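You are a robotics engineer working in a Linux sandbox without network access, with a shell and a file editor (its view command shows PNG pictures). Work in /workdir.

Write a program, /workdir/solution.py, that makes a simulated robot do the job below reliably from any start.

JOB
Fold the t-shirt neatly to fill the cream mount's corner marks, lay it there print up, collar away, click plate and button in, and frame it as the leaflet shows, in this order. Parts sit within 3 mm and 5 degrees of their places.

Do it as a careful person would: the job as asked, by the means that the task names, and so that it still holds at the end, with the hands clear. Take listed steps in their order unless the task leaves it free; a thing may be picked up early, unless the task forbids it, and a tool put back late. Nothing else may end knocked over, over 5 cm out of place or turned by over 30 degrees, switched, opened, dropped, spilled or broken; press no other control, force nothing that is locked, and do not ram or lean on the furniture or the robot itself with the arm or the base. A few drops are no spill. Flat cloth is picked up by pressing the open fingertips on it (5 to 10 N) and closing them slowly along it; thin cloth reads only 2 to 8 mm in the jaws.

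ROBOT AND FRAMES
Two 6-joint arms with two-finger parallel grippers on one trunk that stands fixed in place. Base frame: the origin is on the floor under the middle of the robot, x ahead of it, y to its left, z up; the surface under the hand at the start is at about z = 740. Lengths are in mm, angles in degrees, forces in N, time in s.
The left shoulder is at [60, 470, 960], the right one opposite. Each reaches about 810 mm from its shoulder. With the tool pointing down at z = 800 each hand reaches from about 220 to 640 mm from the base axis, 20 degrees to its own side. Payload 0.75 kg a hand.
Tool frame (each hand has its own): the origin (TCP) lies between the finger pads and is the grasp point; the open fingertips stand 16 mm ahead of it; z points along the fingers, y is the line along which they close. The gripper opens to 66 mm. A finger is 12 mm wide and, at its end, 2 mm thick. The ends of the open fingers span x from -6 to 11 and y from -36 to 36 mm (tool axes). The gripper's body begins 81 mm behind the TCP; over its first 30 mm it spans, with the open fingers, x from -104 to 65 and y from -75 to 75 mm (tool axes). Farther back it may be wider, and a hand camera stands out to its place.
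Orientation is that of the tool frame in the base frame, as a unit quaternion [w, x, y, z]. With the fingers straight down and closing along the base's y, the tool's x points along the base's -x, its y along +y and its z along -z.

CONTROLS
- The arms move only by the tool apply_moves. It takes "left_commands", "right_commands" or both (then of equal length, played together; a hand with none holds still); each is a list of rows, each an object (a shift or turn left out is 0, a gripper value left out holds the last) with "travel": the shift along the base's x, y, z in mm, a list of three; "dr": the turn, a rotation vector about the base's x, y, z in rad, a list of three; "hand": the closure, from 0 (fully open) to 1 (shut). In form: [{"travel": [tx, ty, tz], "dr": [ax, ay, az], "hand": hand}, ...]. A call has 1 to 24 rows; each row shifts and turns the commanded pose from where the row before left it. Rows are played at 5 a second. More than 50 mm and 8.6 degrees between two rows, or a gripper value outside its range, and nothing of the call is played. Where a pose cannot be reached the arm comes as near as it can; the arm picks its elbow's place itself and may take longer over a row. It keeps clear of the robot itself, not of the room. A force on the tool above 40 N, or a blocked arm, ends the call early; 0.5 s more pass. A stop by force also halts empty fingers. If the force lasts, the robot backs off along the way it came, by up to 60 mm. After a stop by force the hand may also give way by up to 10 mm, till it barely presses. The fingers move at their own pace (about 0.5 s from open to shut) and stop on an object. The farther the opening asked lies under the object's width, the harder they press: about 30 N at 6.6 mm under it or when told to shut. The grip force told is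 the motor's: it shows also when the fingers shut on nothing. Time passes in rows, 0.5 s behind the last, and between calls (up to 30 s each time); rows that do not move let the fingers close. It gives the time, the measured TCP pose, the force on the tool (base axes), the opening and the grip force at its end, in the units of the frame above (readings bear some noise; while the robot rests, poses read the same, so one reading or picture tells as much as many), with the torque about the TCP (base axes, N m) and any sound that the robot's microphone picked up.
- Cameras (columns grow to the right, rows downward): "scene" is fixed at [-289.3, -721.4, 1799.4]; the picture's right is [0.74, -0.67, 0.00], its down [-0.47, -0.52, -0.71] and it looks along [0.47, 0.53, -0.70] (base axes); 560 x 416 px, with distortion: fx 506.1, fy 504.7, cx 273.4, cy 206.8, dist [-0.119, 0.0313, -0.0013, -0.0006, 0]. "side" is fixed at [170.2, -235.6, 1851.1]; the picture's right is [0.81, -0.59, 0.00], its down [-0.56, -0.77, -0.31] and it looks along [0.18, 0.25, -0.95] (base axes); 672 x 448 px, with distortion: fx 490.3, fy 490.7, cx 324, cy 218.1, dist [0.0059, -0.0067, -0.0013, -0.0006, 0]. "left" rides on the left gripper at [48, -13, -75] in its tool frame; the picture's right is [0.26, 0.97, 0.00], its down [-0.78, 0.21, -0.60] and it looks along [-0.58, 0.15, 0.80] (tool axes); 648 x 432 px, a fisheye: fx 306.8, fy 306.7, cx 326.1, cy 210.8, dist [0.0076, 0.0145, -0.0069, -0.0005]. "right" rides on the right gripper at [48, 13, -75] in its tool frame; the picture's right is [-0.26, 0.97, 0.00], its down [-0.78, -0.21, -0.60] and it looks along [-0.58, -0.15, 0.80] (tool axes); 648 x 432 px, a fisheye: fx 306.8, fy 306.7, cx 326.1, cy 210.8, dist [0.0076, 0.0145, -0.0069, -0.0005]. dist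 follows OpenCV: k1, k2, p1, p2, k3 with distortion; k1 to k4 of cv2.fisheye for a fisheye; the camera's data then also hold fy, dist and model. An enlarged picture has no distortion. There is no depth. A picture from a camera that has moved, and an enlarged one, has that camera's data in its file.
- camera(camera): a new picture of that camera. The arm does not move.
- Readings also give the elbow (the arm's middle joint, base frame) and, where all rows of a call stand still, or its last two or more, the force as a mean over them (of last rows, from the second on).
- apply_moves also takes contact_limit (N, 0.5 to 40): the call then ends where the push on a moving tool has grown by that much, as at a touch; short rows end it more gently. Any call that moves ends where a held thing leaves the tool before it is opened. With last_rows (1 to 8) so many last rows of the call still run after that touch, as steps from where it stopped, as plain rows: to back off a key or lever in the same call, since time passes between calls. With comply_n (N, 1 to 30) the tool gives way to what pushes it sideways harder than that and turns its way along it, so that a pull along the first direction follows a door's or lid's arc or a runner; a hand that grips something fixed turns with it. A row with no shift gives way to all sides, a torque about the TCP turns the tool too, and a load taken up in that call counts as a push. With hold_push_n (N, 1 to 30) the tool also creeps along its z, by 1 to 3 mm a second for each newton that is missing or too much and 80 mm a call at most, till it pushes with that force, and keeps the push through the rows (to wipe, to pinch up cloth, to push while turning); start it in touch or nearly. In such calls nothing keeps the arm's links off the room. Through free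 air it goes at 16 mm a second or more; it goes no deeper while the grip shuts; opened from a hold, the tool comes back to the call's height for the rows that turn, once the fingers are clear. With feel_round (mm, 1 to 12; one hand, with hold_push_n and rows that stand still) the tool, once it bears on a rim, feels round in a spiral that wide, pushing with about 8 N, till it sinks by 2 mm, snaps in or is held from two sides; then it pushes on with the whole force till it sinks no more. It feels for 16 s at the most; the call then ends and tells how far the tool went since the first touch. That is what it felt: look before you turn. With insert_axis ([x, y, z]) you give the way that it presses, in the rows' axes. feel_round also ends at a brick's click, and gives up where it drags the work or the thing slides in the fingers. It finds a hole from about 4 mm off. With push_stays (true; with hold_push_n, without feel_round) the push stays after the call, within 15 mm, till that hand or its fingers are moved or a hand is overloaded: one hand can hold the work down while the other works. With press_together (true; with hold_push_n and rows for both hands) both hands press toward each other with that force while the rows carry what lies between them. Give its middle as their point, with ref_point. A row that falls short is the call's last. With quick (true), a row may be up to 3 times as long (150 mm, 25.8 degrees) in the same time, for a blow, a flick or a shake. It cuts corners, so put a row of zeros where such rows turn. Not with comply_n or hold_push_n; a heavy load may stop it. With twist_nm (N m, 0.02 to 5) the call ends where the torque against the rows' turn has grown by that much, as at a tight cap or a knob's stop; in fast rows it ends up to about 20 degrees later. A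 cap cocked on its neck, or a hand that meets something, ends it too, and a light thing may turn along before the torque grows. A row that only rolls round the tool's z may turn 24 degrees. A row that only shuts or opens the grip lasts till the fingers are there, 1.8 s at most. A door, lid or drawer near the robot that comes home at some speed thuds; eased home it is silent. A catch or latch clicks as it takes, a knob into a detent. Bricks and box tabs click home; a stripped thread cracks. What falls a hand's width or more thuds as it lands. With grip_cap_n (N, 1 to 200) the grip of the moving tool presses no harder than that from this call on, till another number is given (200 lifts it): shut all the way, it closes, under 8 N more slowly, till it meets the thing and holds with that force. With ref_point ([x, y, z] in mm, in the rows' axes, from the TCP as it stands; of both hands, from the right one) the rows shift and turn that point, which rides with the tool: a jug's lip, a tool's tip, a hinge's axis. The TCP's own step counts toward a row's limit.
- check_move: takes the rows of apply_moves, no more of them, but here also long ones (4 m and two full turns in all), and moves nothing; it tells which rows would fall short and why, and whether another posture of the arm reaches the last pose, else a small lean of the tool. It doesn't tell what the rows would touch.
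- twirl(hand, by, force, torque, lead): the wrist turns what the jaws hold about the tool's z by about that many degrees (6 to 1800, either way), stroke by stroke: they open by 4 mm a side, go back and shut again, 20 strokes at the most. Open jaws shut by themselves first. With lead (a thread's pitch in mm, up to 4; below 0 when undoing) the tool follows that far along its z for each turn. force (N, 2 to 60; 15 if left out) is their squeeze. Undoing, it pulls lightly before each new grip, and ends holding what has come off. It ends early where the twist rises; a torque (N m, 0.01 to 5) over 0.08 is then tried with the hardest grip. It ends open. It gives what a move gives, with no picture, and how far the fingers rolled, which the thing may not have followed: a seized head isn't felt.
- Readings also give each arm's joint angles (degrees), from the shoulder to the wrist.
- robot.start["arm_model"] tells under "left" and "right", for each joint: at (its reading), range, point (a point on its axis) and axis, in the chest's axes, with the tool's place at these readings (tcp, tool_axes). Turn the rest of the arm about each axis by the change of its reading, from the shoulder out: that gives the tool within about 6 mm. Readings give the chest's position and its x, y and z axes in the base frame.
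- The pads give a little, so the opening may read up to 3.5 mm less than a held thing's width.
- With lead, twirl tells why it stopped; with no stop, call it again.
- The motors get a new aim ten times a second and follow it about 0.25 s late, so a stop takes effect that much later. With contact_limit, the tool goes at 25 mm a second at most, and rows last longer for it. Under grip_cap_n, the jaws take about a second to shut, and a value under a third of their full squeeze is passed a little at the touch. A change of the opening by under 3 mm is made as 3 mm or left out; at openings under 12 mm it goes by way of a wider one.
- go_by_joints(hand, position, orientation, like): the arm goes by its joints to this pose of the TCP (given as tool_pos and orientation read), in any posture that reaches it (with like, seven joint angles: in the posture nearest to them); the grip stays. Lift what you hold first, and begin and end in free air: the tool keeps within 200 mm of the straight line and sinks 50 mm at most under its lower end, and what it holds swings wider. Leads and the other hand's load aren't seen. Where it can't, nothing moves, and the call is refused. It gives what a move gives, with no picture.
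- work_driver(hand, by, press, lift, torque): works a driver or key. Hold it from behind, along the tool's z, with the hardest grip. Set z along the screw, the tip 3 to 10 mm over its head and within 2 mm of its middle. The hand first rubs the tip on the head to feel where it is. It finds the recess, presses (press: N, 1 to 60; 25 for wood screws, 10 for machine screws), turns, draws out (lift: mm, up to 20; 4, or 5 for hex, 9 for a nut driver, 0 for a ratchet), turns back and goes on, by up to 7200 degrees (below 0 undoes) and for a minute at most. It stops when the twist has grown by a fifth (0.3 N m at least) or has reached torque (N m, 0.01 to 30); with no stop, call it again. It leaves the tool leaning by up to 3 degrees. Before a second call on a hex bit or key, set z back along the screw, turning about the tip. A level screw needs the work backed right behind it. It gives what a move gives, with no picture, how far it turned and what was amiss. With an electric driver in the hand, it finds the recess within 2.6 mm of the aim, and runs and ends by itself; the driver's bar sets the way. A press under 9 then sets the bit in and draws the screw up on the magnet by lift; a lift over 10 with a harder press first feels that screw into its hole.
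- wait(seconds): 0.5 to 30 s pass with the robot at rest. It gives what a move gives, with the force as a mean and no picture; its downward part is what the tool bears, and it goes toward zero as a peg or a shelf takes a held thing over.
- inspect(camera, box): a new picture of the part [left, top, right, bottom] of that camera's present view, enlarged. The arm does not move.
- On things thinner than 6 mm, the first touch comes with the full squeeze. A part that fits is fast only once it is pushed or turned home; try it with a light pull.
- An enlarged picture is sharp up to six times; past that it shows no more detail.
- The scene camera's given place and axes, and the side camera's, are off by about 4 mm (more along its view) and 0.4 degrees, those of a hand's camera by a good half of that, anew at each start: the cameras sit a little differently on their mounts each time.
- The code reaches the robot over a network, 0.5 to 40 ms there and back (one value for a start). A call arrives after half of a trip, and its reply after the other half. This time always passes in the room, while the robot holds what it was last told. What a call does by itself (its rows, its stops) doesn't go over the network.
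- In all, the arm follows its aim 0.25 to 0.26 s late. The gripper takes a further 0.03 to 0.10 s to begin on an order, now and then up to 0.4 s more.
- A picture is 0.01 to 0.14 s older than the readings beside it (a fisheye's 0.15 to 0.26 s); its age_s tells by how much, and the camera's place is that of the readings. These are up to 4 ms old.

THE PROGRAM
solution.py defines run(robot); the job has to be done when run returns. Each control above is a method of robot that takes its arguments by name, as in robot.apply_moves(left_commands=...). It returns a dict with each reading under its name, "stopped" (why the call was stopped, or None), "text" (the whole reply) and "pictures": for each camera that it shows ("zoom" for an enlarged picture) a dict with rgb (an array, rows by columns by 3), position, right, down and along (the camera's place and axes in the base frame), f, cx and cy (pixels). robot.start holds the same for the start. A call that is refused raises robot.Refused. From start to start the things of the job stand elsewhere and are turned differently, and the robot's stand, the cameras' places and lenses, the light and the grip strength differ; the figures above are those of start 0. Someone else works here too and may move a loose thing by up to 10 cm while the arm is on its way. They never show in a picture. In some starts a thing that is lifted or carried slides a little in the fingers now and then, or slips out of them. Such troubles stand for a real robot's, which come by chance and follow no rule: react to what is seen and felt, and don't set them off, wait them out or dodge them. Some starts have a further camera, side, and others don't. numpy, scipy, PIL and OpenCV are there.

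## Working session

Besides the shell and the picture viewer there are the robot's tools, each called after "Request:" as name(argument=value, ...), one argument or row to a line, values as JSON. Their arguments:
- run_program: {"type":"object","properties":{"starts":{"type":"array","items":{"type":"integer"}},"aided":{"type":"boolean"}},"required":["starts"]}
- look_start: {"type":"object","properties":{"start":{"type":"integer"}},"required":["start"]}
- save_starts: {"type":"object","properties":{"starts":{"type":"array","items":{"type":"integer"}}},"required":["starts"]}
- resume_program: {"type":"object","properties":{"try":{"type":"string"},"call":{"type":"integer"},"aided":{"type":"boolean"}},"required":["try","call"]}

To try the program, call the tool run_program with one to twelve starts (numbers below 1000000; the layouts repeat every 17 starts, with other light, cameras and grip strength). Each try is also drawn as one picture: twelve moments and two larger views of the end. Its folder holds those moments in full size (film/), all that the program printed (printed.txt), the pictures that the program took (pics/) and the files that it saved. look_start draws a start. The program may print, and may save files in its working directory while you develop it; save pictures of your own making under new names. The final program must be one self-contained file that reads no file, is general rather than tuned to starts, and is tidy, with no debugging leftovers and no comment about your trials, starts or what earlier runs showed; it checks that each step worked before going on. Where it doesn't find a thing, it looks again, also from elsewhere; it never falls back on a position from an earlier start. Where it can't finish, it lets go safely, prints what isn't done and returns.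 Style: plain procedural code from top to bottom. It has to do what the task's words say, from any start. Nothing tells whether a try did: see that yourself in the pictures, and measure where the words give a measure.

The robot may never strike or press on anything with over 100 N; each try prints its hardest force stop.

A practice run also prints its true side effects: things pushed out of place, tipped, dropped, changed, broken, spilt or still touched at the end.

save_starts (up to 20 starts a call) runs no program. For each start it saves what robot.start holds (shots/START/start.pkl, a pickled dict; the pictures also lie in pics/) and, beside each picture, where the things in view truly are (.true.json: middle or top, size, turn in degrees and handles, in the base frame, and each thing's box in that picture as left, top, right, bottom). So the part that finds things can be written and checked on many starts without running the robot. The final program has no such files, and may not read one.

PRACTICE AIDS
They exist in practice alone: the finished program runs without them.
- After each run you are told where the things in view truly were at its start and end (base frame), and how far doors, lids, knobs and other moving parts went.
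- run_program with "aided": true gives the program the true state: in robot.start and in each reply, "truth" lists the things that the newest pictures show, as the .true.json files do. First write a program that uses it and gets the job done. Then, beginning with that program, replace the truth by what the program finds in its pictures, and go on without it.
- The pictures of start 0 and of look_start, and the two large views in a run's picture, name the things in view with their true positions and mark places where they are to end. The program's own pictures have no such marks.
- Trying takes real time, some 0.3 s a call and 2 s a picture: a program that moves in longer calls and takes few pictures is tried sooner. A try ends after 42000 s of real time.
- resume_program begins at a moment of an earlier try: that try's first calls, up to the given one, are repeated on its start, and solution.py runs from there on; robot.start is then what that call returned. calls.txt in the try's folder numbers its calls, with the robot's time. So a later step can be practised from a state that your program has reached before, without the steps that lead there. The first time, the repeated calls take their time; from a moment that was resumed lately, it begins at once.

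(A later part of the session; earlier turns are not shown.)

View /tmp/a.png

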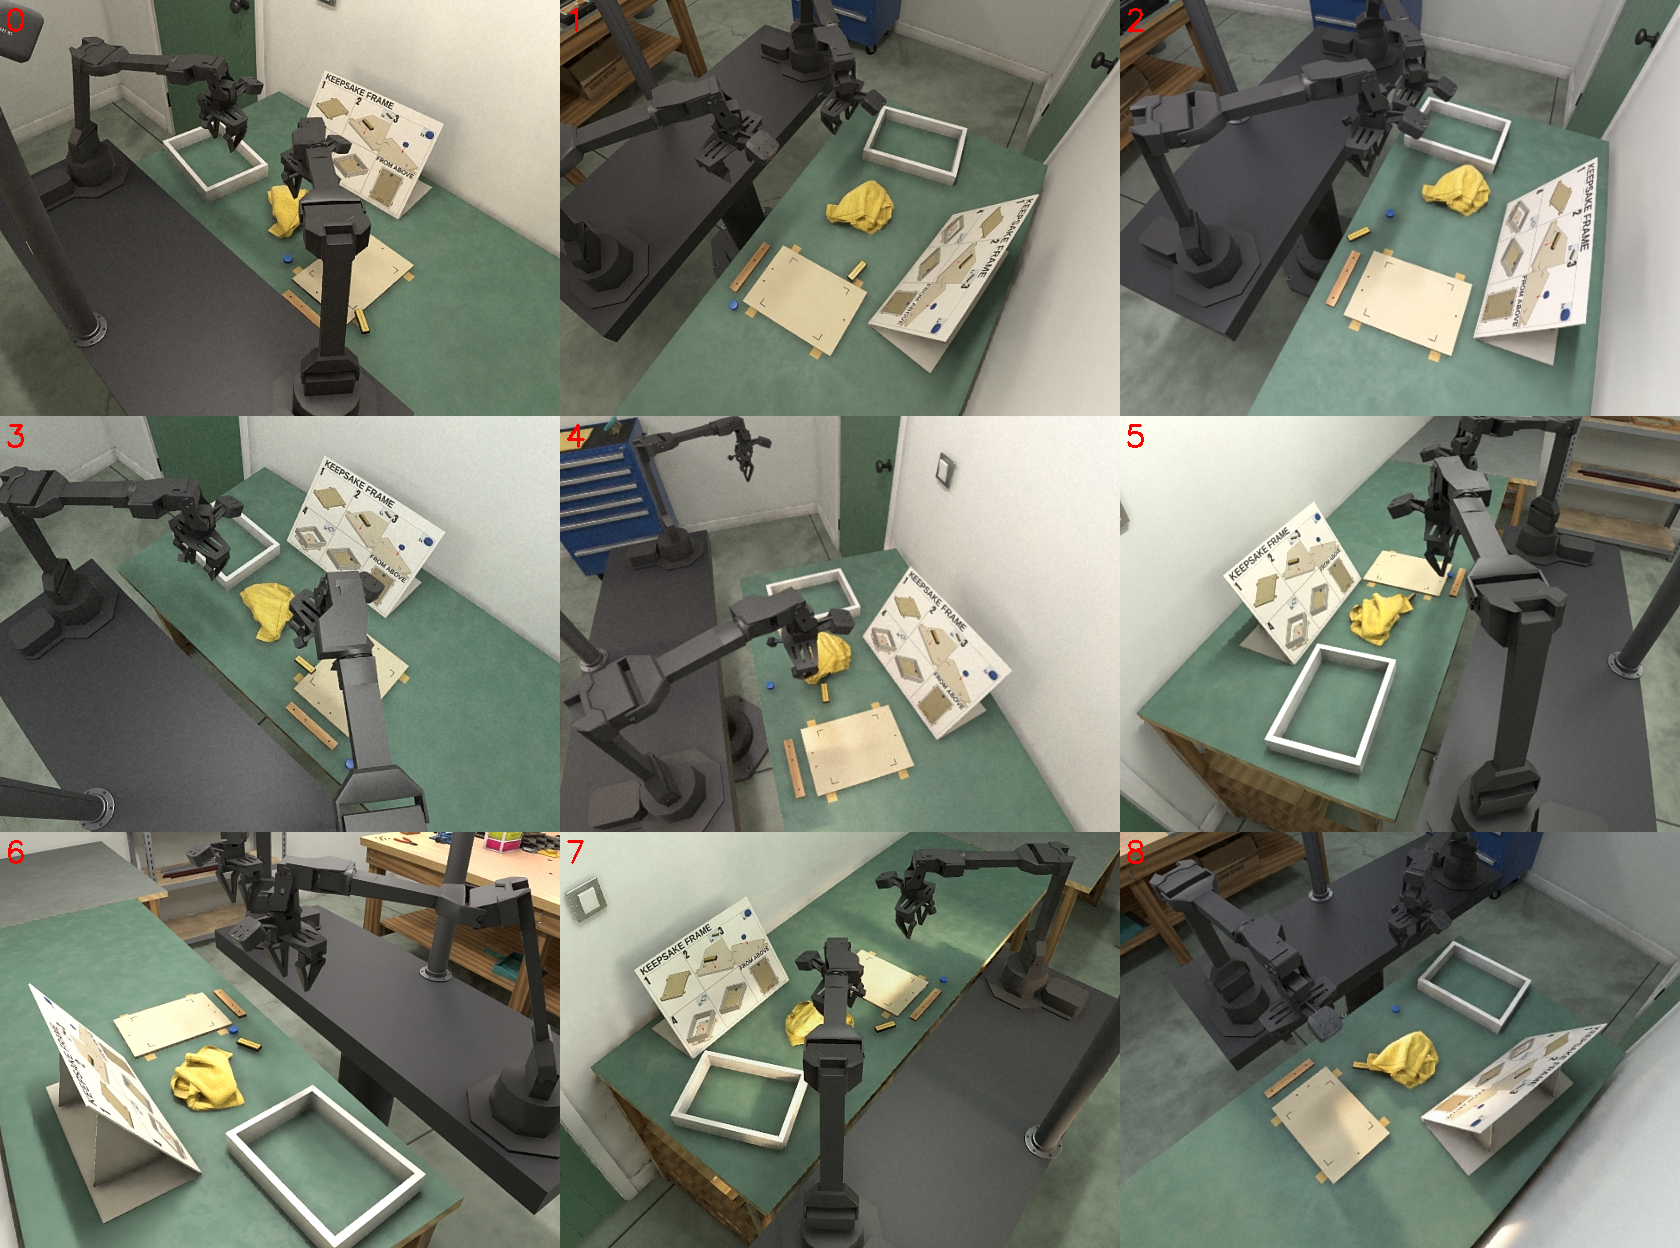

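View /tmp/b.png

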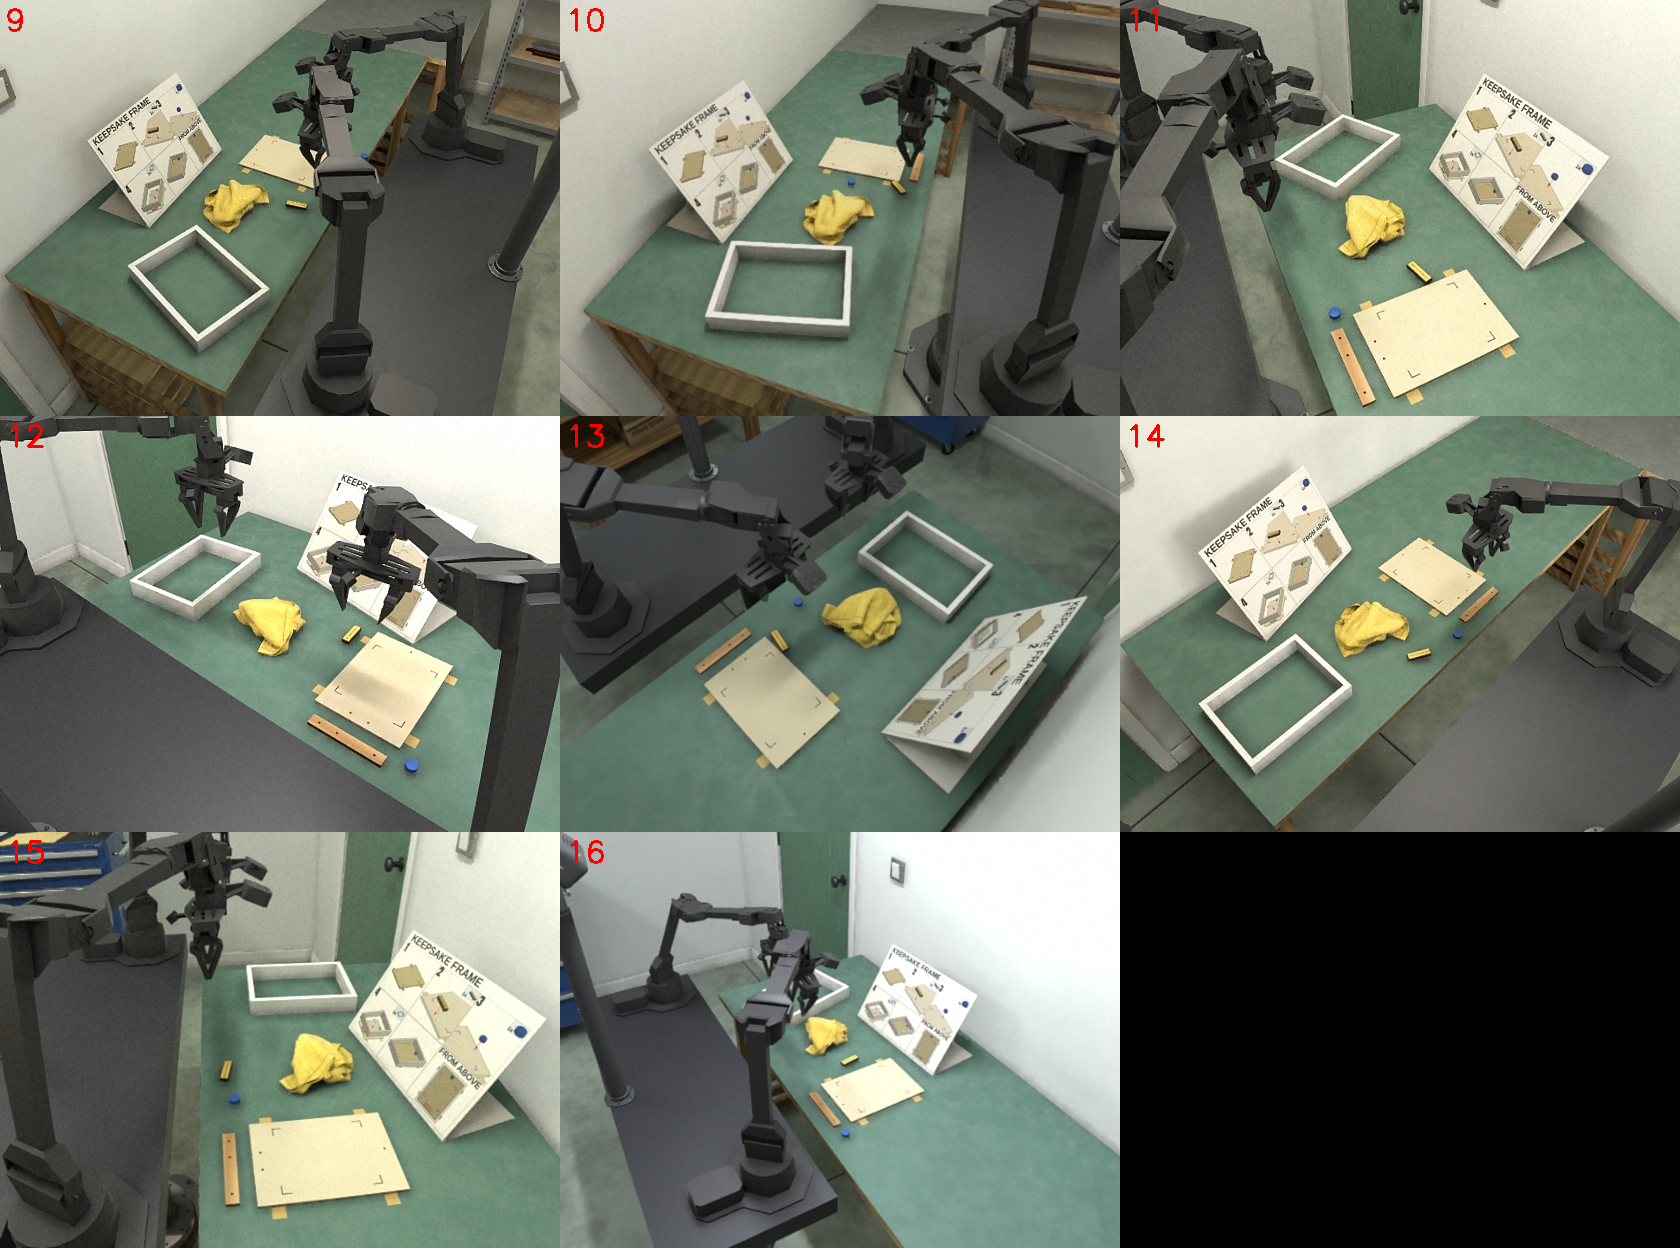

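```bash
cd /workdir; cat > solution.py <<'E'
import numpy as np, cv2, pickle, os, sys, time
def run(robot):
    print(os.getcwd(), sys.version)
    print([m for m in dir(robot) if not m.startswith('_')])
    print(robot.start.get('truth'))
    for i,(cam,box) in enumerate([('scene',[300,60,500,280]),('scene',[320,90,390,160]),('scene',[360,110,440,190]),('scene',[410,130,490,210]),('scene',[305,135,375,205]),('scene',[340,160,410,230]),('scene',[375,185,455,265]),('scene',[220,180,320,270]),('scene',[190,250,410,410]),('scene',[275,250,325,295]),('scene',[195,295,235,330])]):
        r=robot.inspect(camera=cam,box=box)
        print(r['text'][:300] if i else r['text'], {k:(v if k!='rgb' else v.shape) for k,v in r['pictures']['zoom'].items()})
    r=robot.camera(camera='side'); print(r.keys(), r['text'])
E
```

```text
(no output)
```

Request:
run_program(
  starts=[11],
  aided=true,
)

```text
start 11: the program ran to its end; ended at 0 s after 12 calls; force stops 0; side effects: none; picture: runs/002_start11/film.png
truly, at the start (base frame, mm): yellow baby t-shirt middle [513.0, 73.0, 763.0], its own corners (two of the hem, then the upper outer ends) [[569.0, 24.0, 775.0], [417.0, 22.0, 742.0], [499.0, 168.0, 741.0], [588.0, 41.0, 767.0]], the middle of its top edge [579.0, 28.0, 742.0], 25% lying open; open box frame middle [545.0, 365.0, 764.0], turned 120.0 degrees; keepsake plate middle [546.0, -117.0, 748.0], turned 103.0 degrees; keepsake button middle [343.0, -137.0, 748.0], turned 35.0 degrees; peg holder middle [333.0, -253.0, 744.0], turned -90.0 degrees
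truly, at the end (base frame, mm): yellow baby t-shirt middle [513.0, 73.0, 763.0], its own corners (two of the hem, then the upper outer ends) [[569.0, 24.0, 775.0], [417.0, 22.0, 742.0], [499.0, 168.0, 741.0], [588.0, 41.0, 767.0]], the middle of its top edge [579.0, 28.0, 742.0], 25% lying open; open box frame middle [545.0, 365.0, 764.0], turned 120.0 degrees; keepsake plate middle [546.0, -117.0, 748.0], turned 103.0 degrees; keepsake button middle [343.0, -137.0, 748.0], turned 35.0 degrees; peg holder middle [333.0, -253.0, 744.0], turned -90.0 degrees

4.98 times; it has an f, cx and cy of its own {'position': array([ 235. , -624.3, 1470.5]), 'right': array([ 0.8978, -0.4405,  0.    ]), 'down': array([-0.2948, -0.6007, -0.7431]), 'along': array([ 0.3273,  0.6671, -0.6692]), 'f': 2121.6, 'cx': -624.0, 'cy': 396.3, 'age_s': 0.112, 'rgb': (414, 560, 3)}
5.83 times; it has an f, cx and cy of its own {'position': array([ 235. , -624.3, 1470.5]), 'right': array([ 0.8978, -0.4405,  0.    ]), 'down': array([-0.2948, -0.6007, -0.7431]), 'along': array([ 0.3273,  0.6671, -0.6692]), 'f': 2483.2, 'cx': -111.7, 'cy': 423.9, 'age_s': 0.065, 'rgb': (414, 560, 3)}
5.81 times; it has an f, cx and cy of its own {'position': array([ 235. , -624.3, 1470.5]), 'right': array([ 0.8978, -0.4405,  0.    ]), 'down': array([-0.2948, -0.6007, -0.7431]), 'along': array([ 0.3273,  0.6671, -0.6692]), 'f': 2473.9, 'cx': -316.8, 'cy': 276.2, 'age_s': 0.075, 'rgb': (414, 560, 3)}
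5.04 times; it has an f, cx and cy of its own {'position': array([ 235. , -624.3, 1470.5]), 'right': array([ 0.8978, -0.4405,  0.    ]), 'down': array([-0.2948, -0.6007, -0.7431]), 'along': array([ 0.3273,  0.6671, -0.6692]), 'f': 2144.6, 'cx': -447.1, 'cy': 111.8, 'age_s': 0.095, 'rgb': (414, 560, 3)}
4.56 times; it has an f, cx and cy of its own {'position': array([ 235. , -624.3, 1470.5]), 'right': array([ 0.8978, -0.4405,  0.    ]), 'down': array([-0.2948, -0.6007, -0.7431]), 'along': array([ 0.3273,  0.6671, -0.6692]), 'f': 1942.7, 'cx': 295.5, 'cy': 122.8, 'age_s': 0.105, 'rgb': (414, 560, 3)}
2.44 times; it has an f, cx and cy of its own {'position': array([ 235. , -624.3, 1470.5]), 'right': array([ 0.8978, -0.4405,  0.    ]), 'down': array([-0.2948, -0.6007, -0.7431]), 'along': array([ 0.3273,  0.6671, -0.6692]), 'f': 1040.8, 'cx': 211.0, 'cy': -106.1, 'age_s': 0.125, 'rgb': (414, 560, 3)}
9.04 times; it has an f, cx and cy of its own {'position': array([ 235. , -624.3, 1470.5]), 'right': array([ 0.8978, -0.4405,  0.    ]), 'down': array([-0.2948, -0.6007, -0.7431]), 'along': array([ 0.3273,  0.6671, -0.6692]), 'f': 3847.9, 'cx': 37.8, 'cy': -392.0, 'age_s': 0.069, 'rgb': (414, 560, 3)}
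11.38 times; it has an f, cx and cy of its own {'position': array([ 235. , -624.3, 1470.5]), 'right': array([ 0.8978, -0.4405,  0.    ]), 'down': array([-0.2948, -0.6007, -0.7431]), 'along': array([ 0.3273,  0.6671, -0.6692]), 'f': 4845.0, 'cx': 952.5, 'cy': -1013.4, 'age_s': 0.099, 'rgb': (414, 560, 3)}
dict_keys(['stopped', 'text', 'taken', 'truth', 'pictures']) taken
```

```bash
cd /workdir; ls -R runs/002_start11; cat runs/002_start11/calls.txt; head -c 2500 runs/002_start11/printed.txt
```

```text
runs/002_start11:
calls.txt
film
film.png
pics
printed.txt
solution.py

runs/002_start11/film:
00_0s.png
01_0s.png
02_0s.png
03_0s.png
04_0s.png
05_0s.png
06_0s.png
07_0s.png
08_0s.png
09_0s.png
10_0s.png
11_0s.png

runs/002_start11/pics:
000_left.json
000_left.png
000_right.json
000_right.png
000_scene.json
000_scene.png
000_side.json
000_side.png
001_zoom.json
001_zoom.png
002_zoom.json
002_zoom.png
003_zoom.json
003_zoom.png
004_zoom.json
004_zoom.png
005_zoom.json
005_zoom.png
006_zoom.json
006_zoom.png
007_zoom.json
007_zoom.png
008_zoom.json
008_zoom.png
009_zoom.json
009_zoom.png
010_zoom.json
010_zoom.png
011_zoom.json
011_zoom.png
012_side.json
012_side.png
1 0.1 s inspect
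2 0.1 s inspect
3 0.1 s inspect
4 0.1 s inspect
5 0.1 s inspect
6 0.1 s inspect
7 0.1 s inspect
8 0.2 s inspect
9 0.2 s inspect
10 0.2 s inspect
11 0.2 s inspect
12 0.2 s camera
/workdir/runs/002_start11 3.13.15 (main, Aug  5 2026, 12:25:43) [GCC 15.3.0]
['Refused', 'start']
[{'name': 'yellow baby t-shirt', 'centre': [513.0, 73.0, 763.0], 'corners': [[412.0, 28.0, 748.0], [568.0, 6.0, 742.0], [588.0, 125.0, 748.0], [488.0, 177.0, 743.0]], 'top_z': 810.0, 'own_corners': [[569.0, 24.0, 775.0], [417.0, 22.0, 742.0], [499.0, 168.0, 741.0], [588.0, 41.0, 767.0]], 'lies_open': 0.25, 'neck': [579.0, 28.0, 742.0]}, {'name': 'open box frame', 'centre': [545.0, 365.0, 764.0], 'size': [221.0, 301.0, 48.0], 'yaw': 120.0, 'tilt': 0, 'foot_top_z': [740.0, 788.0]}, {'name': 'keepsake plate', 'centre': [546.0, -117.0, 748.0], 'size': [64.0, 20.0, 17.0], 'yaw': 103.0, 'tilt': 0, 'foot_top_z': [740.0, 757.0]}, {'name': 'keepsake button', 'centre': [343.0, -137.0, 748.0], 'size': [24.0, 24.0, 17.0], 'yaw': 35.0, 'tilt': 0, 'foot_top_z': [740.0, 757.0]}, {'name': 'peg holder', 'centre': [333.0, -253.0, 744.0], 'size': [160.0, 24.0, 9.0], 'yaw': -90.0, 'tilt': 0, 'foot_top_z': [740.0, 749.0]}]
1.79 times; it has an f, cx and cy of its own {'position': array([ 235. , -624.3, 1470.5]), 'right': array([ 0.8978, -0.4405,  0.    ]), 'down': array([-0.2948, -0.6007, -0.7431]), 'along': array([ 0.3273,  0.6671, -0.6692]), 'f': 764.2, 'cx': 42.6, 'cy': 276.3, 'age_s': 0.072, 'rgb': (414, 560, 3)}
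5.74 times; it has an f, cx and cy of its own {'position': array([ 235. , -624.3, 1470.5]), 'right': array([ 0.8978, -0.4405,  0.    ]), 'down': array([-0.2948, -0.6007, -0.7431]), 'along': array([ 0.3273,  0.6671, -0.6692]), 'f': 2443.5, 'cx': -194.9, 'cy': 683.4, 'age_s': 0.082, 'rgb': (414, 560, 3)}
5.02 times; it has an f, cx and cy of its own {'position': array([ 235. , -624.3, 1470.5]), 'right': array([ 0.8978, -0.4405,  0.    ]), 'down': array([-0.2948, -0.6007, -0.7431]), 'along': array([ 0.3273,  0.6671, -0.6692]), 'f': 2135.4, 'cx': -366.6, 'cy': 498.2, 'age_s': 0.102, 'rgb': (414, 560, 3)}
4.98 times; it has an f, cx and cy of its own {'position': array([ 235. , -624.3, 1470.5]), 'right': array([ 0.8978, -0.4405,  0.    ]), 'down': array([-0.2948, -0.6007, -0.7431]), 'along': array([ 0.3273,  0.6671, -0.6692]), 'f': 2121.6, 'cx': -624.0, 'cy': 396.3, 'age_s': 0.112, 'rgb': (414, 560, 3)}
5.83 times; it has an f, cx and cy of its own {'position': array([ 235. , -624.3, 1470.5]), 'right': array([ 0.8978, -0.4405,  0.    ]), 'down': array([-0.2948, -0.6007, -0.7431]), 'along': array([ 0.3273,  0.6671, -0.6692]), 'f': 2483.2, 'cx': -111.7, 'cy': 423.9, 'age_s'
```

```bash
cd /workdir; mkdir -p tools; cat > tools/mont.py <<'E'
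#!/usr/bin/env python3
import sys, cv2, numpy as np, os
def mont(files, out='/tmp/m.png', cols=3, w=560):
    ims=[]
    for f in files:
        im=cv2.imread(f) if isinstance(f,str) else f
        if im is None: continue
        im=cv2.resize(im,(w,int(im.shape[0]*w/im.shape[1])),interpolation=cv2.INTER_AREA if im.shape[1]>w else cv2.INTER_CUBIC)
        if isinstance(f,str): cv2.putText(im,os.path.basename(f)[:-4],(4,16),0,.5,(0,0,255),1,cv2.LINE_AA)
        ims.append(im)
    h=max(i.shape[0] for i in ims)
    ims=[np.pad(i,((0,h-i.shape[0]),(0,0),(0,0))) for i in ims]
    cols=min(cols,len(ims))
    while len(ims)%cols: ims.append(ims[0]*0)
    cv2.imwrite(out,np.vstack([np.hstack(ims[i:i+cols]) for i in range(0,len(ims),cols)]))
if __name__=='__main__':
    mont(sys.argv[3:],cols=int(sys.argv[1]),w=int(sys.argv[2]))
E
chmod +x tools/mont.py; tools/mont.py 3 560 runs/002_start11/pics/0{01,02,03,04,05,06,07,08,09,10,11}_zoom.png
```

```text
(no output)
```

View /tmp/m.png

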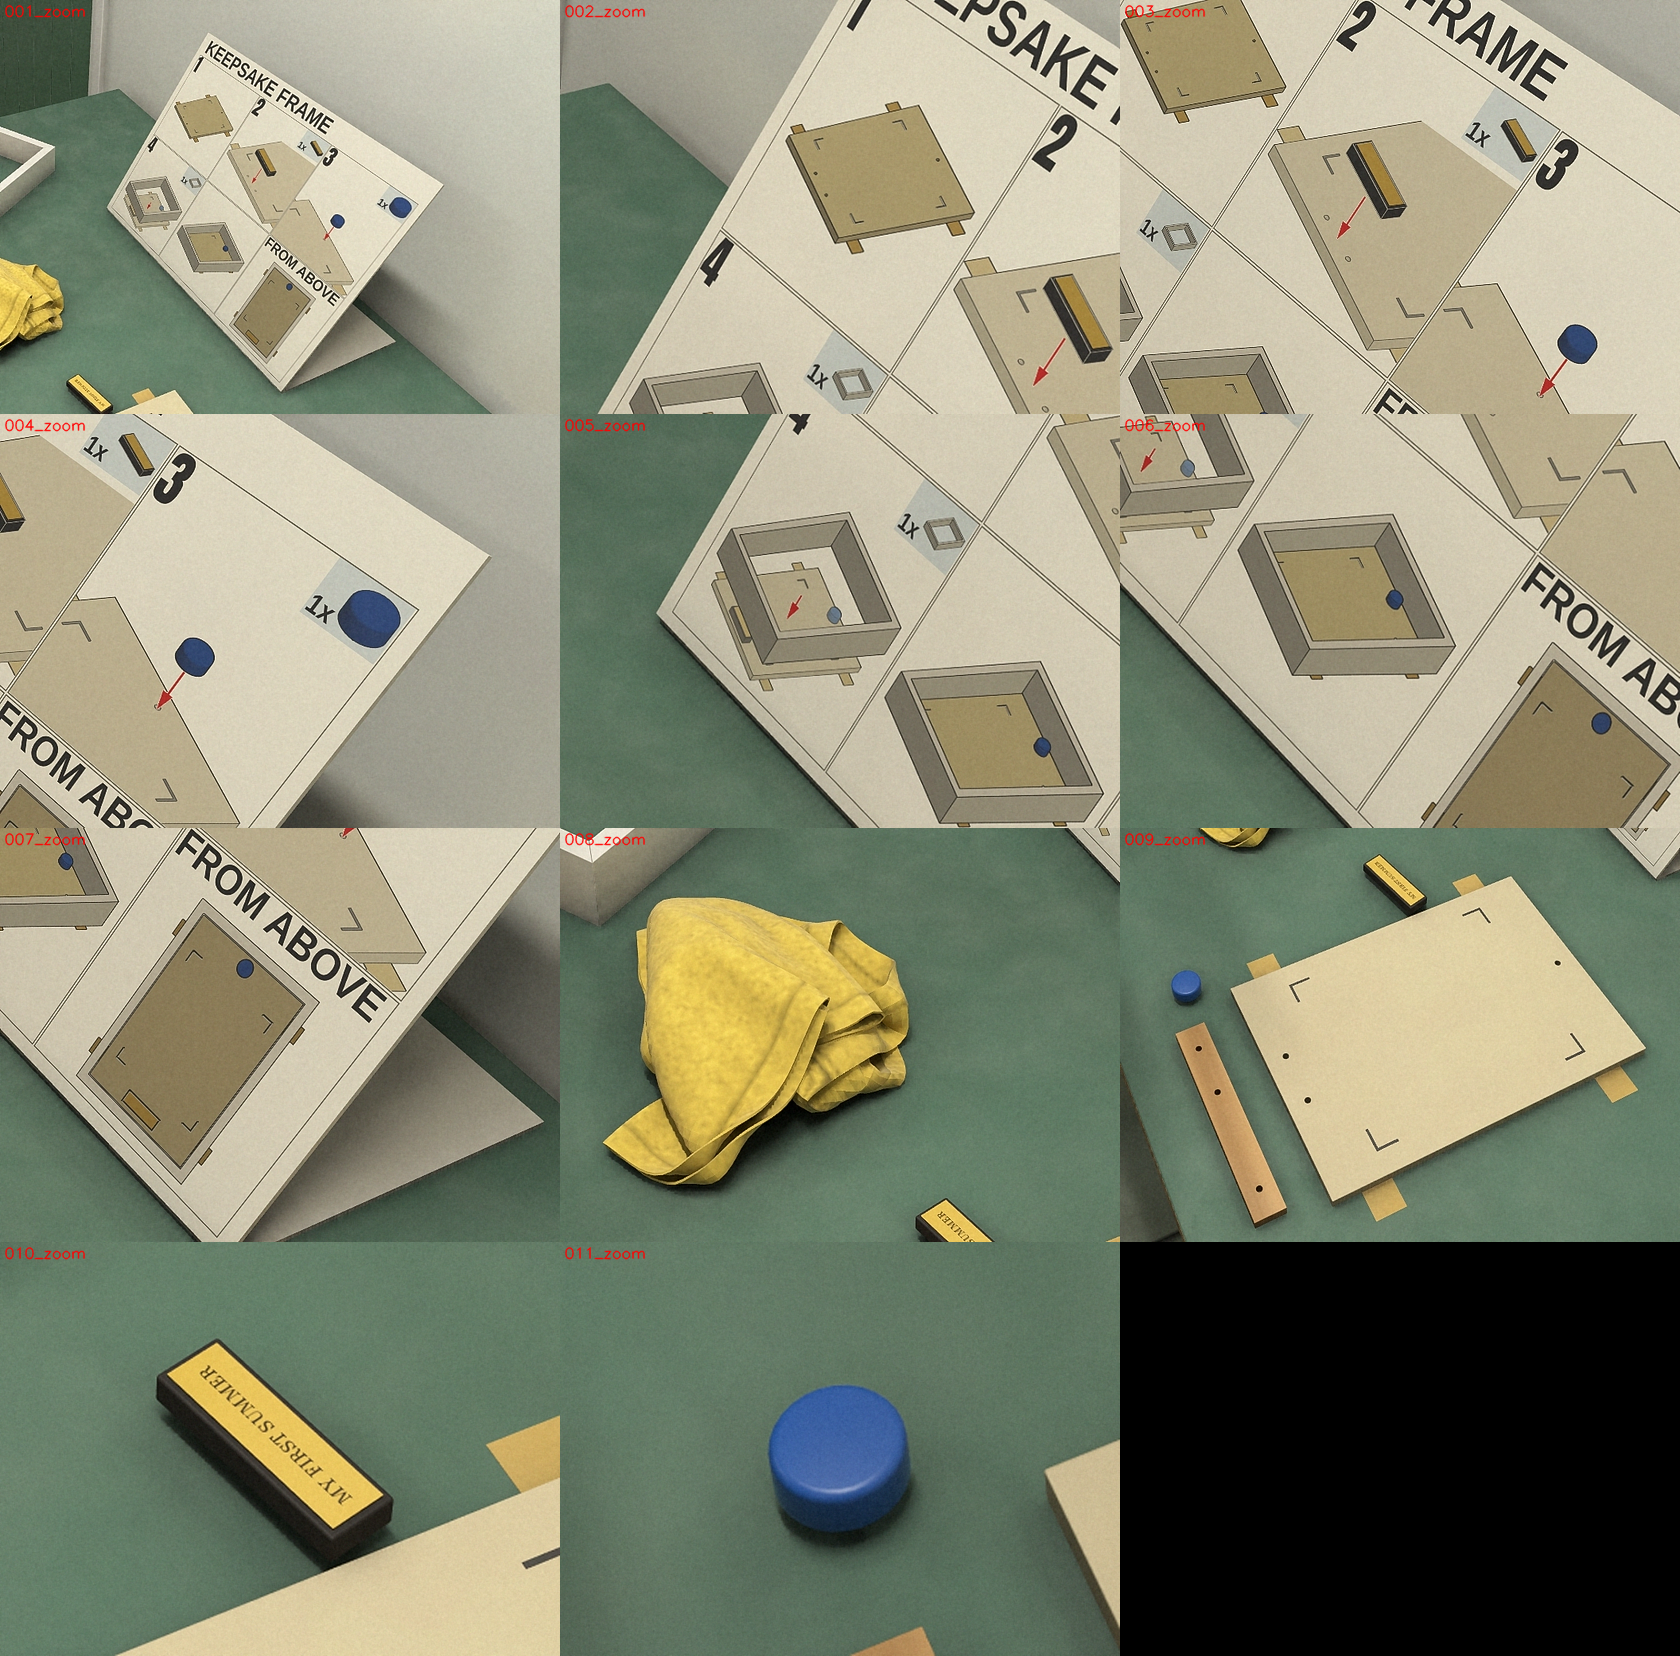

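View /workdir/runs/002_start11/film.png

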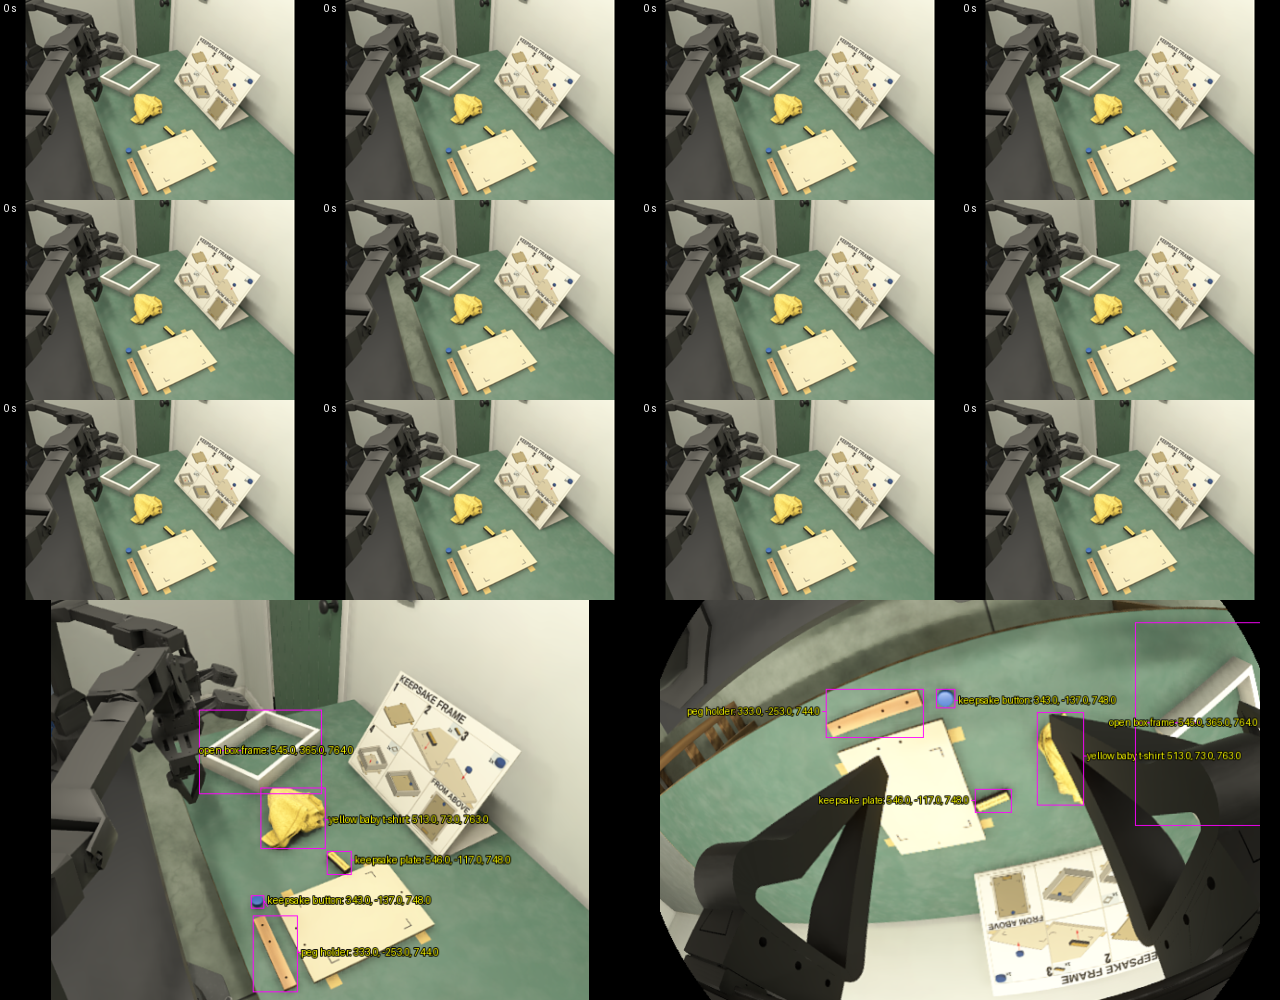

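```bash
cd /workdir; mkdir -p dev; cat > solution.py <<'E'
import numpy as np, cv2, pickle, os, sys, time
def run(robot):
    print(os.listdir('/workdir'), os.getuid())
    def mv(**k):
        t=time.time(); r=robot.apply_moves(**k)
        print('real %.1f'%(time.time()-t), r['time_s'], r['right_tool_pos'], r['right_orientation'], r['right_contact_force'], r['right_finger_gap'], r['stopped'], list(r.get('pictures',{})))
        return r
    print(robot.start['right_tool_pos'])
    r=mv(right_commands=[{'travel':[0,0,0]}]); print(r['text']); print(r.keys())
    mv(right_commands=[{'travel':[0,0,0]}])
    mv(right_commands=[{'travel':[0,0,0]}]*10)
    mv(right_commands=[{'travel':[0,-20,-10]}]*10)
    mv(right_commands=[{'travel':[0,0,0]}])
    mv(right_commands=[{'travel':[0,0,0]}])
    for i in range(4): mv(right_commands=[{'travel':[2,0,0]}])
    for i in range(4): mv(right_commands=[{'travel':[-2,0,0]}])
    for i in range(4): mv(right_commands=[{'travel':[0,0,2]}])
    for i in range(4): mv(right_commands=[{'travel':[0,0,-2]}])
    t=time.time(); r=robot.camera(camera='right'); print('cam',time.time()-t)
    mv(right_commands=[{'hand':1}])
    t=time.time(); r=robot.camera(camera='right'); print('cam',time.time()-t)
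    t=time.time(); r=robot.inspect(camera='right',box=[200,60,460,240]); print('cam',time.time()-t, r['pictures']['zoom'])
    t=time.time(); r=robot.wait(seconds=5); print('wait',time.time()-t, r['text'])
    r=robot.check_move(right_commands=[{'travel':[200,0,-100]},{'travel':[200,0,-100]}]); print(r)
E
```

```text
(no output)
```

Request:
run_program(
  starts=[11],
  aided=true,
)

```text
start 11: the program ran to its end; ended at 26 s after 28 calls; force stops 0; side effects: none; picture: runs/003_start11/film.png
truly, at the start (base frame, mm): yellow baby t-shirt middle [513.0, 73.0, 763.0], its own corners (two of the hem, then the upper outer ends) [[569.0, 24.0, 775.0], [417.0, 22.0, 742.0], [499.0, 168.0, 741.0], [588.0, 41.0, 767.0]], the middle of its top edge [579.0, 28.0, 742.0], 25% lying open; open box frame middle [545.0, 365.0, 764.0], turned 120.0 degrees; keepsake plate middle [546.0, -117.0, 748.0], turned 103.0 degrees; keepsake button middle [343.0, -137.0, 748.0], turned 35.0 degrees; peg holder middle [333.0, -253.0, 744.0], turned -90.0 degrees
truly, at the end (base frame, mm): yellow baby t-shirt middle [513.0, 73.0, 763.0], its own corners (two of the hem, then the upper outer ends) [[569.0, 24.0, 775.0], [417.0, 22.0, 742.0], [499.0, 168.0, 741.0], [588.0, 41.0, 767.0]], the middle of its top edge [579.0, 28.0, 742.0], 25% lying open; open box frame middle [545.0, 365.0, 764.0], turned 120.0 degrees; keepsake plate middle [546.0, -117.0, 748.0], turned 103.0 degrees; keepsake button middle [343.0, -137.0, 748.0], turned 35.0 degrees; peg holder middle [333.0, -253.0, 744.0], turned -90.0 degrees
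 25]],

       [[ 42,  43,  36],
        [ 46,  47,  40],
        [ 43,  43,  39],
        ...,
        [ 33,  33,  29],
        [ 33,  33,  28],
        [ 29,  28,  24]]], shape=(648, 648, 3), dtype=uint8)}
wait 5.34381890296936 time_s: 26.1
left_tool_pos: [321.0, 148.8, 1004.6]
left_orientation: [-0.008, 0.001, 1.0, 0.01]
left_contact_force: [-1.1, 1.4, -0.3]
left_mean force: [-0.94, 1.1, -0.21]
left_ft_torque: [-0.03, -0.03, -0.01]
left_finger_gap: 66.0
left_gripper_force: 0.1
left_joint angles: [50.9, 12.1, 0.0, 84.9, 0.0, 84.5, 50.7]
left_elbow: [136.1, 376.1, 1241.0]
right_tool_pos: [273.1, -293.2, 965.8]
right_orientation: [-0.003, -0.002, 1.0, -0.003]
right_contact_force: [0.7, -0.7, 2.4]
right_mean force: [0.72, -0.84, 1.41]
right_ft_torque: [0.02, 0.09, 0.1]
right_finger_gap: 0.0
right_gripper_force: 24.4
right_joint angles: [39.7, -11.9, 0.0, 121.4, 0.0, 71.1, 39.4]
right_elbow: [57.0, -471.9, 1266.0]
chest position: [0.0, 0.0, 959.9]
chest axes: [[1.0, 0.0, 0.0], [0.0, 1.0, 0.0], [0.0, 0.0, 1.0]]
{'stopped': None, 'text': 'right hand would fall short: row 2 (row 2: joint 2 at its end (1 is at the shoulder); short by 43.0 mm and 0.0 degrees; no clear posture reaches the last pose from here; it does with the tool turned by [21.0, -21.0, 0.0] degrees about the base axes)', 'right hand would fall short': 'row 2 (row 2: joint 2 at its end (1 is at the shoulder); short by 43.0 mm and 0.0 degrees; no clear posture reaches the last pose from here; it does with the tool turned by [21.0, -21.0, 0.0] degrees about the base axes)', 'truth': [{'name': 'yellow baby t-shirt', 'centre': [513.0, 73.0, 763.0], 'corners': [[412.0, 28.0, 748.0], [568.0, 6.0, 742.0], [588.0, 125.0, 748.0], [488.0, 177.0, 743.0]], 'top_z': 810.0, 'own_corners': [[569.0, 24.0, 775.0], [417.0, 22.0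, 742.0], [499.0, 168.0, 741.0], [588.0, 41.0, 767.0]], 'lies_open': 0.25, 'neck': [579.0, 28.0, 742.0]}, {'name': 'open box frame', 'centre': [545.0, 365.0, 764.0], 'size': [221.0, 301.0, 48.0], 'yaw': 120.0, 'tilt': 0, 'foot_top_z': [740.0, 788.0]}, {'name': 'keepsake plate', 'centre': [546.0, -117.0, 748.0], 'size': [64.0, 20.0, 17.0], 'yaw': 103.0, 'tilt': 0, 'foot_top_z': [740.0, 757.0]}, {'name': 'keepsake button', 'centre': [343.0, -137.0, 748.0], 'size': [24.0, 24.0, 17.0], 'yaw': 35.0, 'tilt': 0, 'foot_top_z': [740.0, 757.0]}, {'name': 'peg holder', 'centre': [333.0, -253.0, 744.0], 'size': [160.0, 24.0, 9.0], 'yaw': -90.0, 'tilt': 0, 'foot_top_z': [740.0, 749.0]}], 'pictures': {}}
```

```bash
cd /workdir; cat runs/003*/printed.txt | cut -c1-400
```

```text
['shots', 'solution.py', 'dev', 'tools', 'pics', 'start0', 'runs'] 1000
[273.7, -91.7, 1060.3]
real 0.9 0.8 [273.9, -91.4, 1060.3] [-0.005, -0.002, 1.0, -0.008] [1.4, 3.5, 2.4] 66.0 None []
time_s: 0.8
left_tool_pos: [320.8, 149.2, 1004.5]
left_orientation: [-0.008, 0.001, 1.0, 0.01]
left_contact_force: [-2.4, 3.2, -2.0]
left_mean force: [-2.03, 2.84, -1.29]
left_ft_torque: [-0.04, -0.05, 0.01]
left_finger_gap: 66.0
left_gripper_force: 0.0
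left_joint angles: [50.9, 12.0, 0.0, 85.0, 0.0, 84.4, 50.7]
left_elbow: [136.1, 376.1, 1241.0]
right_tool_pos: [273.9, -91.4, 1060.3]
right_orientation: [-0.005, -0.002, 1.0, -0.008]
right_contact_force: [1.4, 3.5, 2.4]
right_mean force: [1.54, 3.27, 1.96]
right_ft_torque: [-0.11, -0.01, 0.03]
right_finger_gap: 66.0
right_gripper_force: 0.0
right_joint angles: [60.5, 16.0, 0.0, 68.6, 0.1, 96.5, 60.2]
right_elbow: [129.0, -347.9, 1232.0]
right joints allow a turn about the tool's z of: [110.0, -230.0]
chest position: [0.0, 0.0, 959.9]
chest axes: [[1.0, 0.0, 0.0], [0.0, 1.0, 0.0], [0.0, 0.0, 1.0]]
dict_keys(['stopped', 'text', 'time_s', 'left_tool_pos', 'left_orientation', 'left_contact_force', 'left_mean force', 'left_ft_torque', 'left_finger_gap', 'left_gripper_force', 'left_joint angles', 'left_elbow', 'right_tool_pos', 'right_orientation', 'right_contact_force', 'right_mean force', 'right_ft_torque', 'right_finger_gap', 'right_gripper_force', 'right_joint angles', 'right_elbow', "right 
real 0.8 1.5 [273.9, -91.4, 1060.3] [-0.005, -0.002, 1.0, -0.008] [0.8, 3.6, 1.9] 66.0 None []
real 2.6 4.0 [273.9, -91.4, 1060.2] [-0.005, -0.002, 1.0, -0.008] [1.5, 3.2, 1.8] 66.0 None []
real 2.6 6.5 [272.7, -291.4, 964.3] [-0.007, -0.002, 1.0, -0.004] [5.7, 5.6, 0.9] 66.0 None []
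real 1.1 7.2 [272.4, -291.7, 963.9] [-0.007, -0.003, 1.0, -0.004] [5.8, 6.2, 0.6] 66.0 None []
real 0.7 8.0 [272.3, -291.8, 963.8] [-0.007, -0.003, 1.0, -0.004] [5.2, 5.7, 0.9] 66.0 None []
real 0.8 8.7 [272.8, -292.5, 964.1] [-0.007, -0.003, 1.0, -0.004] [0.2, 0.9, -1.4] 66.0 None []
real 0.7 9.4 [274.3, -293.3, 963.9] [-0.007, -0.003, 1.0, -0.003] [-3.7, -0.8, -0.9] 66.0 None []
real 0.7 10.1 [274.8, -294.2, 964.0] [-0.007, -0.003, 1.0, -0.003] [-5.5, -2.3, -1.0] 66.0 None []
real 0.7 10.8 [277.5, -294.0, 964.0] [-0.007, -0.003, 1.0, -0.003] [-5.3, -2.8, -1.6] 66.0 None []
real 0.7 11.5 [277.8, -294.0, 963.9] [-0.007, -0.003, 1.0, -0.003] [-0.2, 0.1, -1.9] 66.0 None []
real 1.0 12.2 [277.7, -294.1, 963.9] [-0.007, -0.003, 1.0, -0.003] [5.3, 2.4, 0.5] 66.0 None []
real 0.7 13.0 [277.0, -293.6, 963.9] [-0.007, -0.003, 1.0, -0.003] [5.9, 3.8, -0.5] 66.0 None []
real 0.7 13.7 [274.6, -293.4, 964.3] [-0.006, -0.003, 1.0, -0.003] [7.0, 4.1, 1.3] 66.0 None []
real 0.7 14.4 [273.7, -294.1, 964.3] [-0.008, -0.003, 1.0, -0.004] [4.7, 1.5, -0.9] 66.0 None []
real 0.7 15.1 [272.3, -294.6, 964.9] [-0.01, -0.003, 1.0, -0.006] [2.5, 0.4, -3.7] 66.0 None []
real 0.7 15.8 [271.4, -295.3, 966.0] [-0.011, -0.003, 1.0, -0.007] [1.6, -0.3, -5.4] 66.0 None []
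real 0.7 16.5 [271.6, -295.2, 968.3] [-0.011, -0.003, 1.0, -0.007] [-0.5, -0.2, -4.8] 66.0 None []
real 1.0 17.2 [272.1, -294.7, 968.6] [-0.01, -0.003, 1.0, -0.006] [3.5, 2.7, -1.9] 66.0 None []
real 0.7 18.0 [273.0, -293.9, 968.5] [-0.007, -0.003, 1.0, -0.004] [4.1, 1.7, 1.0] 66.0 None []
real 0.8 18.7 [273.3, -293.7, 967.5] [-0.006, -0.003, 1.0, -0.003] [4.6, 2.9, 1.3] 66.0 None []
real 0.7 19.4 [273.9, -293.2, 966.4] [-0.004, -0.003, 1.0, -0.001] [2.3, 1.6, 2.7] 66.0 None []
cam 1.3928353786468506
real 1.1 20.5 [273.4, -293.3, 966.0] [-0.003, -0.002, 1.0, -0.003] [1.7, -1.0, 1.5] 0.0 None []
cam 0.8261258602142334
cam 0.7724778652191162 {'position': array([ 225.9, -280.4, 1041.3]), 'right': array([ 0.2518,  0.9677, -0.0071]), 'down': array([ 0.78  , -0.1985,  0.5935]), 'along': array([ 0.5729, -0.1549, -0.8048]), 'f': 658.7, 'cx': 312.6, 'cy': 479.1, 'age_s': 0.159, 'rgb': array([[[165, 173, 146],
        [165, 173, 146],
        [161, 169, 144],
        ...,
        [ 98,  99,  80],
        [ 80,  80,  58],
        [ 66,  62,  39]],

       [[165, 171, 145],
        [165, 172, 146],
        [163, 171, 145],
        ...,
        [ 78,  72,  49],
        [ 77,  71,  46],
        [ 80,  72,  48]],

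       [[164, 171, 145],
        [164, 171, 146],
        [164, 172, 145],
        ...,
        [ 78,  68,  42],
        [ 80,  69,  41],
        [ 79,  67,  40]],

       ...,

       [[ 48,  48,  41],
        [ 47,  48,  41],
        [ 47,  48,  42],
        ...,
        [ 36,  35,  30],
        [ 32,  32,  28],
        [ 29,  30,  26]],

       [[ 46,  47,  39],
        [ 46,  47,  40],
        [ 44,  45,  40],
        ...,
        [ 37,  35,  31],
        [ 32,  31,  27],
        [ 29,  27,  25]],

       [[ 42,  43,  36],
        [ 46,  47,  40],
        [ 43,  43,  39],
        ...,
        [ 33,  33,  29],
        [ 33,  33,  28],
        [ 29,  28,  24]]], shape=(648, 648, 3), dtype=uint8)}
wait 5.34381890296936 time_s: 26.1
left_tool_pos: [321.0, 148.8, 1004.6]
left_orientation: [-0.008, 0.001, 1.0, 0.01]
left_contact_force: [-1.1, 1.4, -0.3]
left_mean force: [-0.94, 1.1, -0.21]
left_ft_torque: [-0.03, -0.03, -0.01]
left_finger_gap: 66.0
left_gripper_force: 0.1
left_joint angles: [50.9, 12.1, 0.0, 84.9, 0.0, 84.5, 50.7]
left_elbow: [136.1, 376.1, 1241.0]
right_tool_pos: [273.1, -293.2, 965.8]
right_orientation: [-0.003, -0.002, 1.0, -0.003]
right_contact_force: [0.7, -0.7, 2.4]
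right_mean force: [0.72, -0.84, 1.41]
right_ft_torque: [0.02, 0.09, 0.1]
right_finger_gap: 0.0
right_gripper_force: 24.4
right_joint angles: [39.7, -11.9, 0.0, 121.4, 0.0, 71.1, 39.4]
right_elbow: [57.0, -471.9, 1266.0]
chest position: [0.0, 0.0, 959.9]
chest axes: [[1.0, 0.0, 0.0], [0.0, 1.0, 0.0], [0.0, 0.0, 1.0]]
{'stopped': None, 'text': 'right hand would fall short: row 2 (row 2: joint 2 at its end (1 is at the shoulder); short by 43.0 mm and 0.0 degrees; no clear posture reaches the last pose from here; it does with the tool turned by [21.0, -21.0, 0.0] degrees about the base axes)', 'right hand would fall short': 'row 2 (row 2: joint 2 at its end (1 is at the shoulder); short by 43.0 mm and 0.0 degrees
```

```bash
cd /workdir; ls runs/003_start11/pics; tools/mont.py 2 800 runs/003_start11/pics/00[1-9]*.png runs/003_start11/pics/0[1-9]*.png runs/003_start11/pics/000_side.png
```

```text
000_left.json
000_left.png
000_right.json
000_right.png
000_scene.json
000_scene.png
000_side.json
000_side.png
026_right.json
026_right.png
028_right.json
028_right.png
029_zoom.json
029_zoom.png[ WARN:0@0.010] global loadsave.cpp:275 findDecoder imread_('runs/003_start11/pics/00[1-9]*.png'): can't open/read file: check file path/integrity
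```

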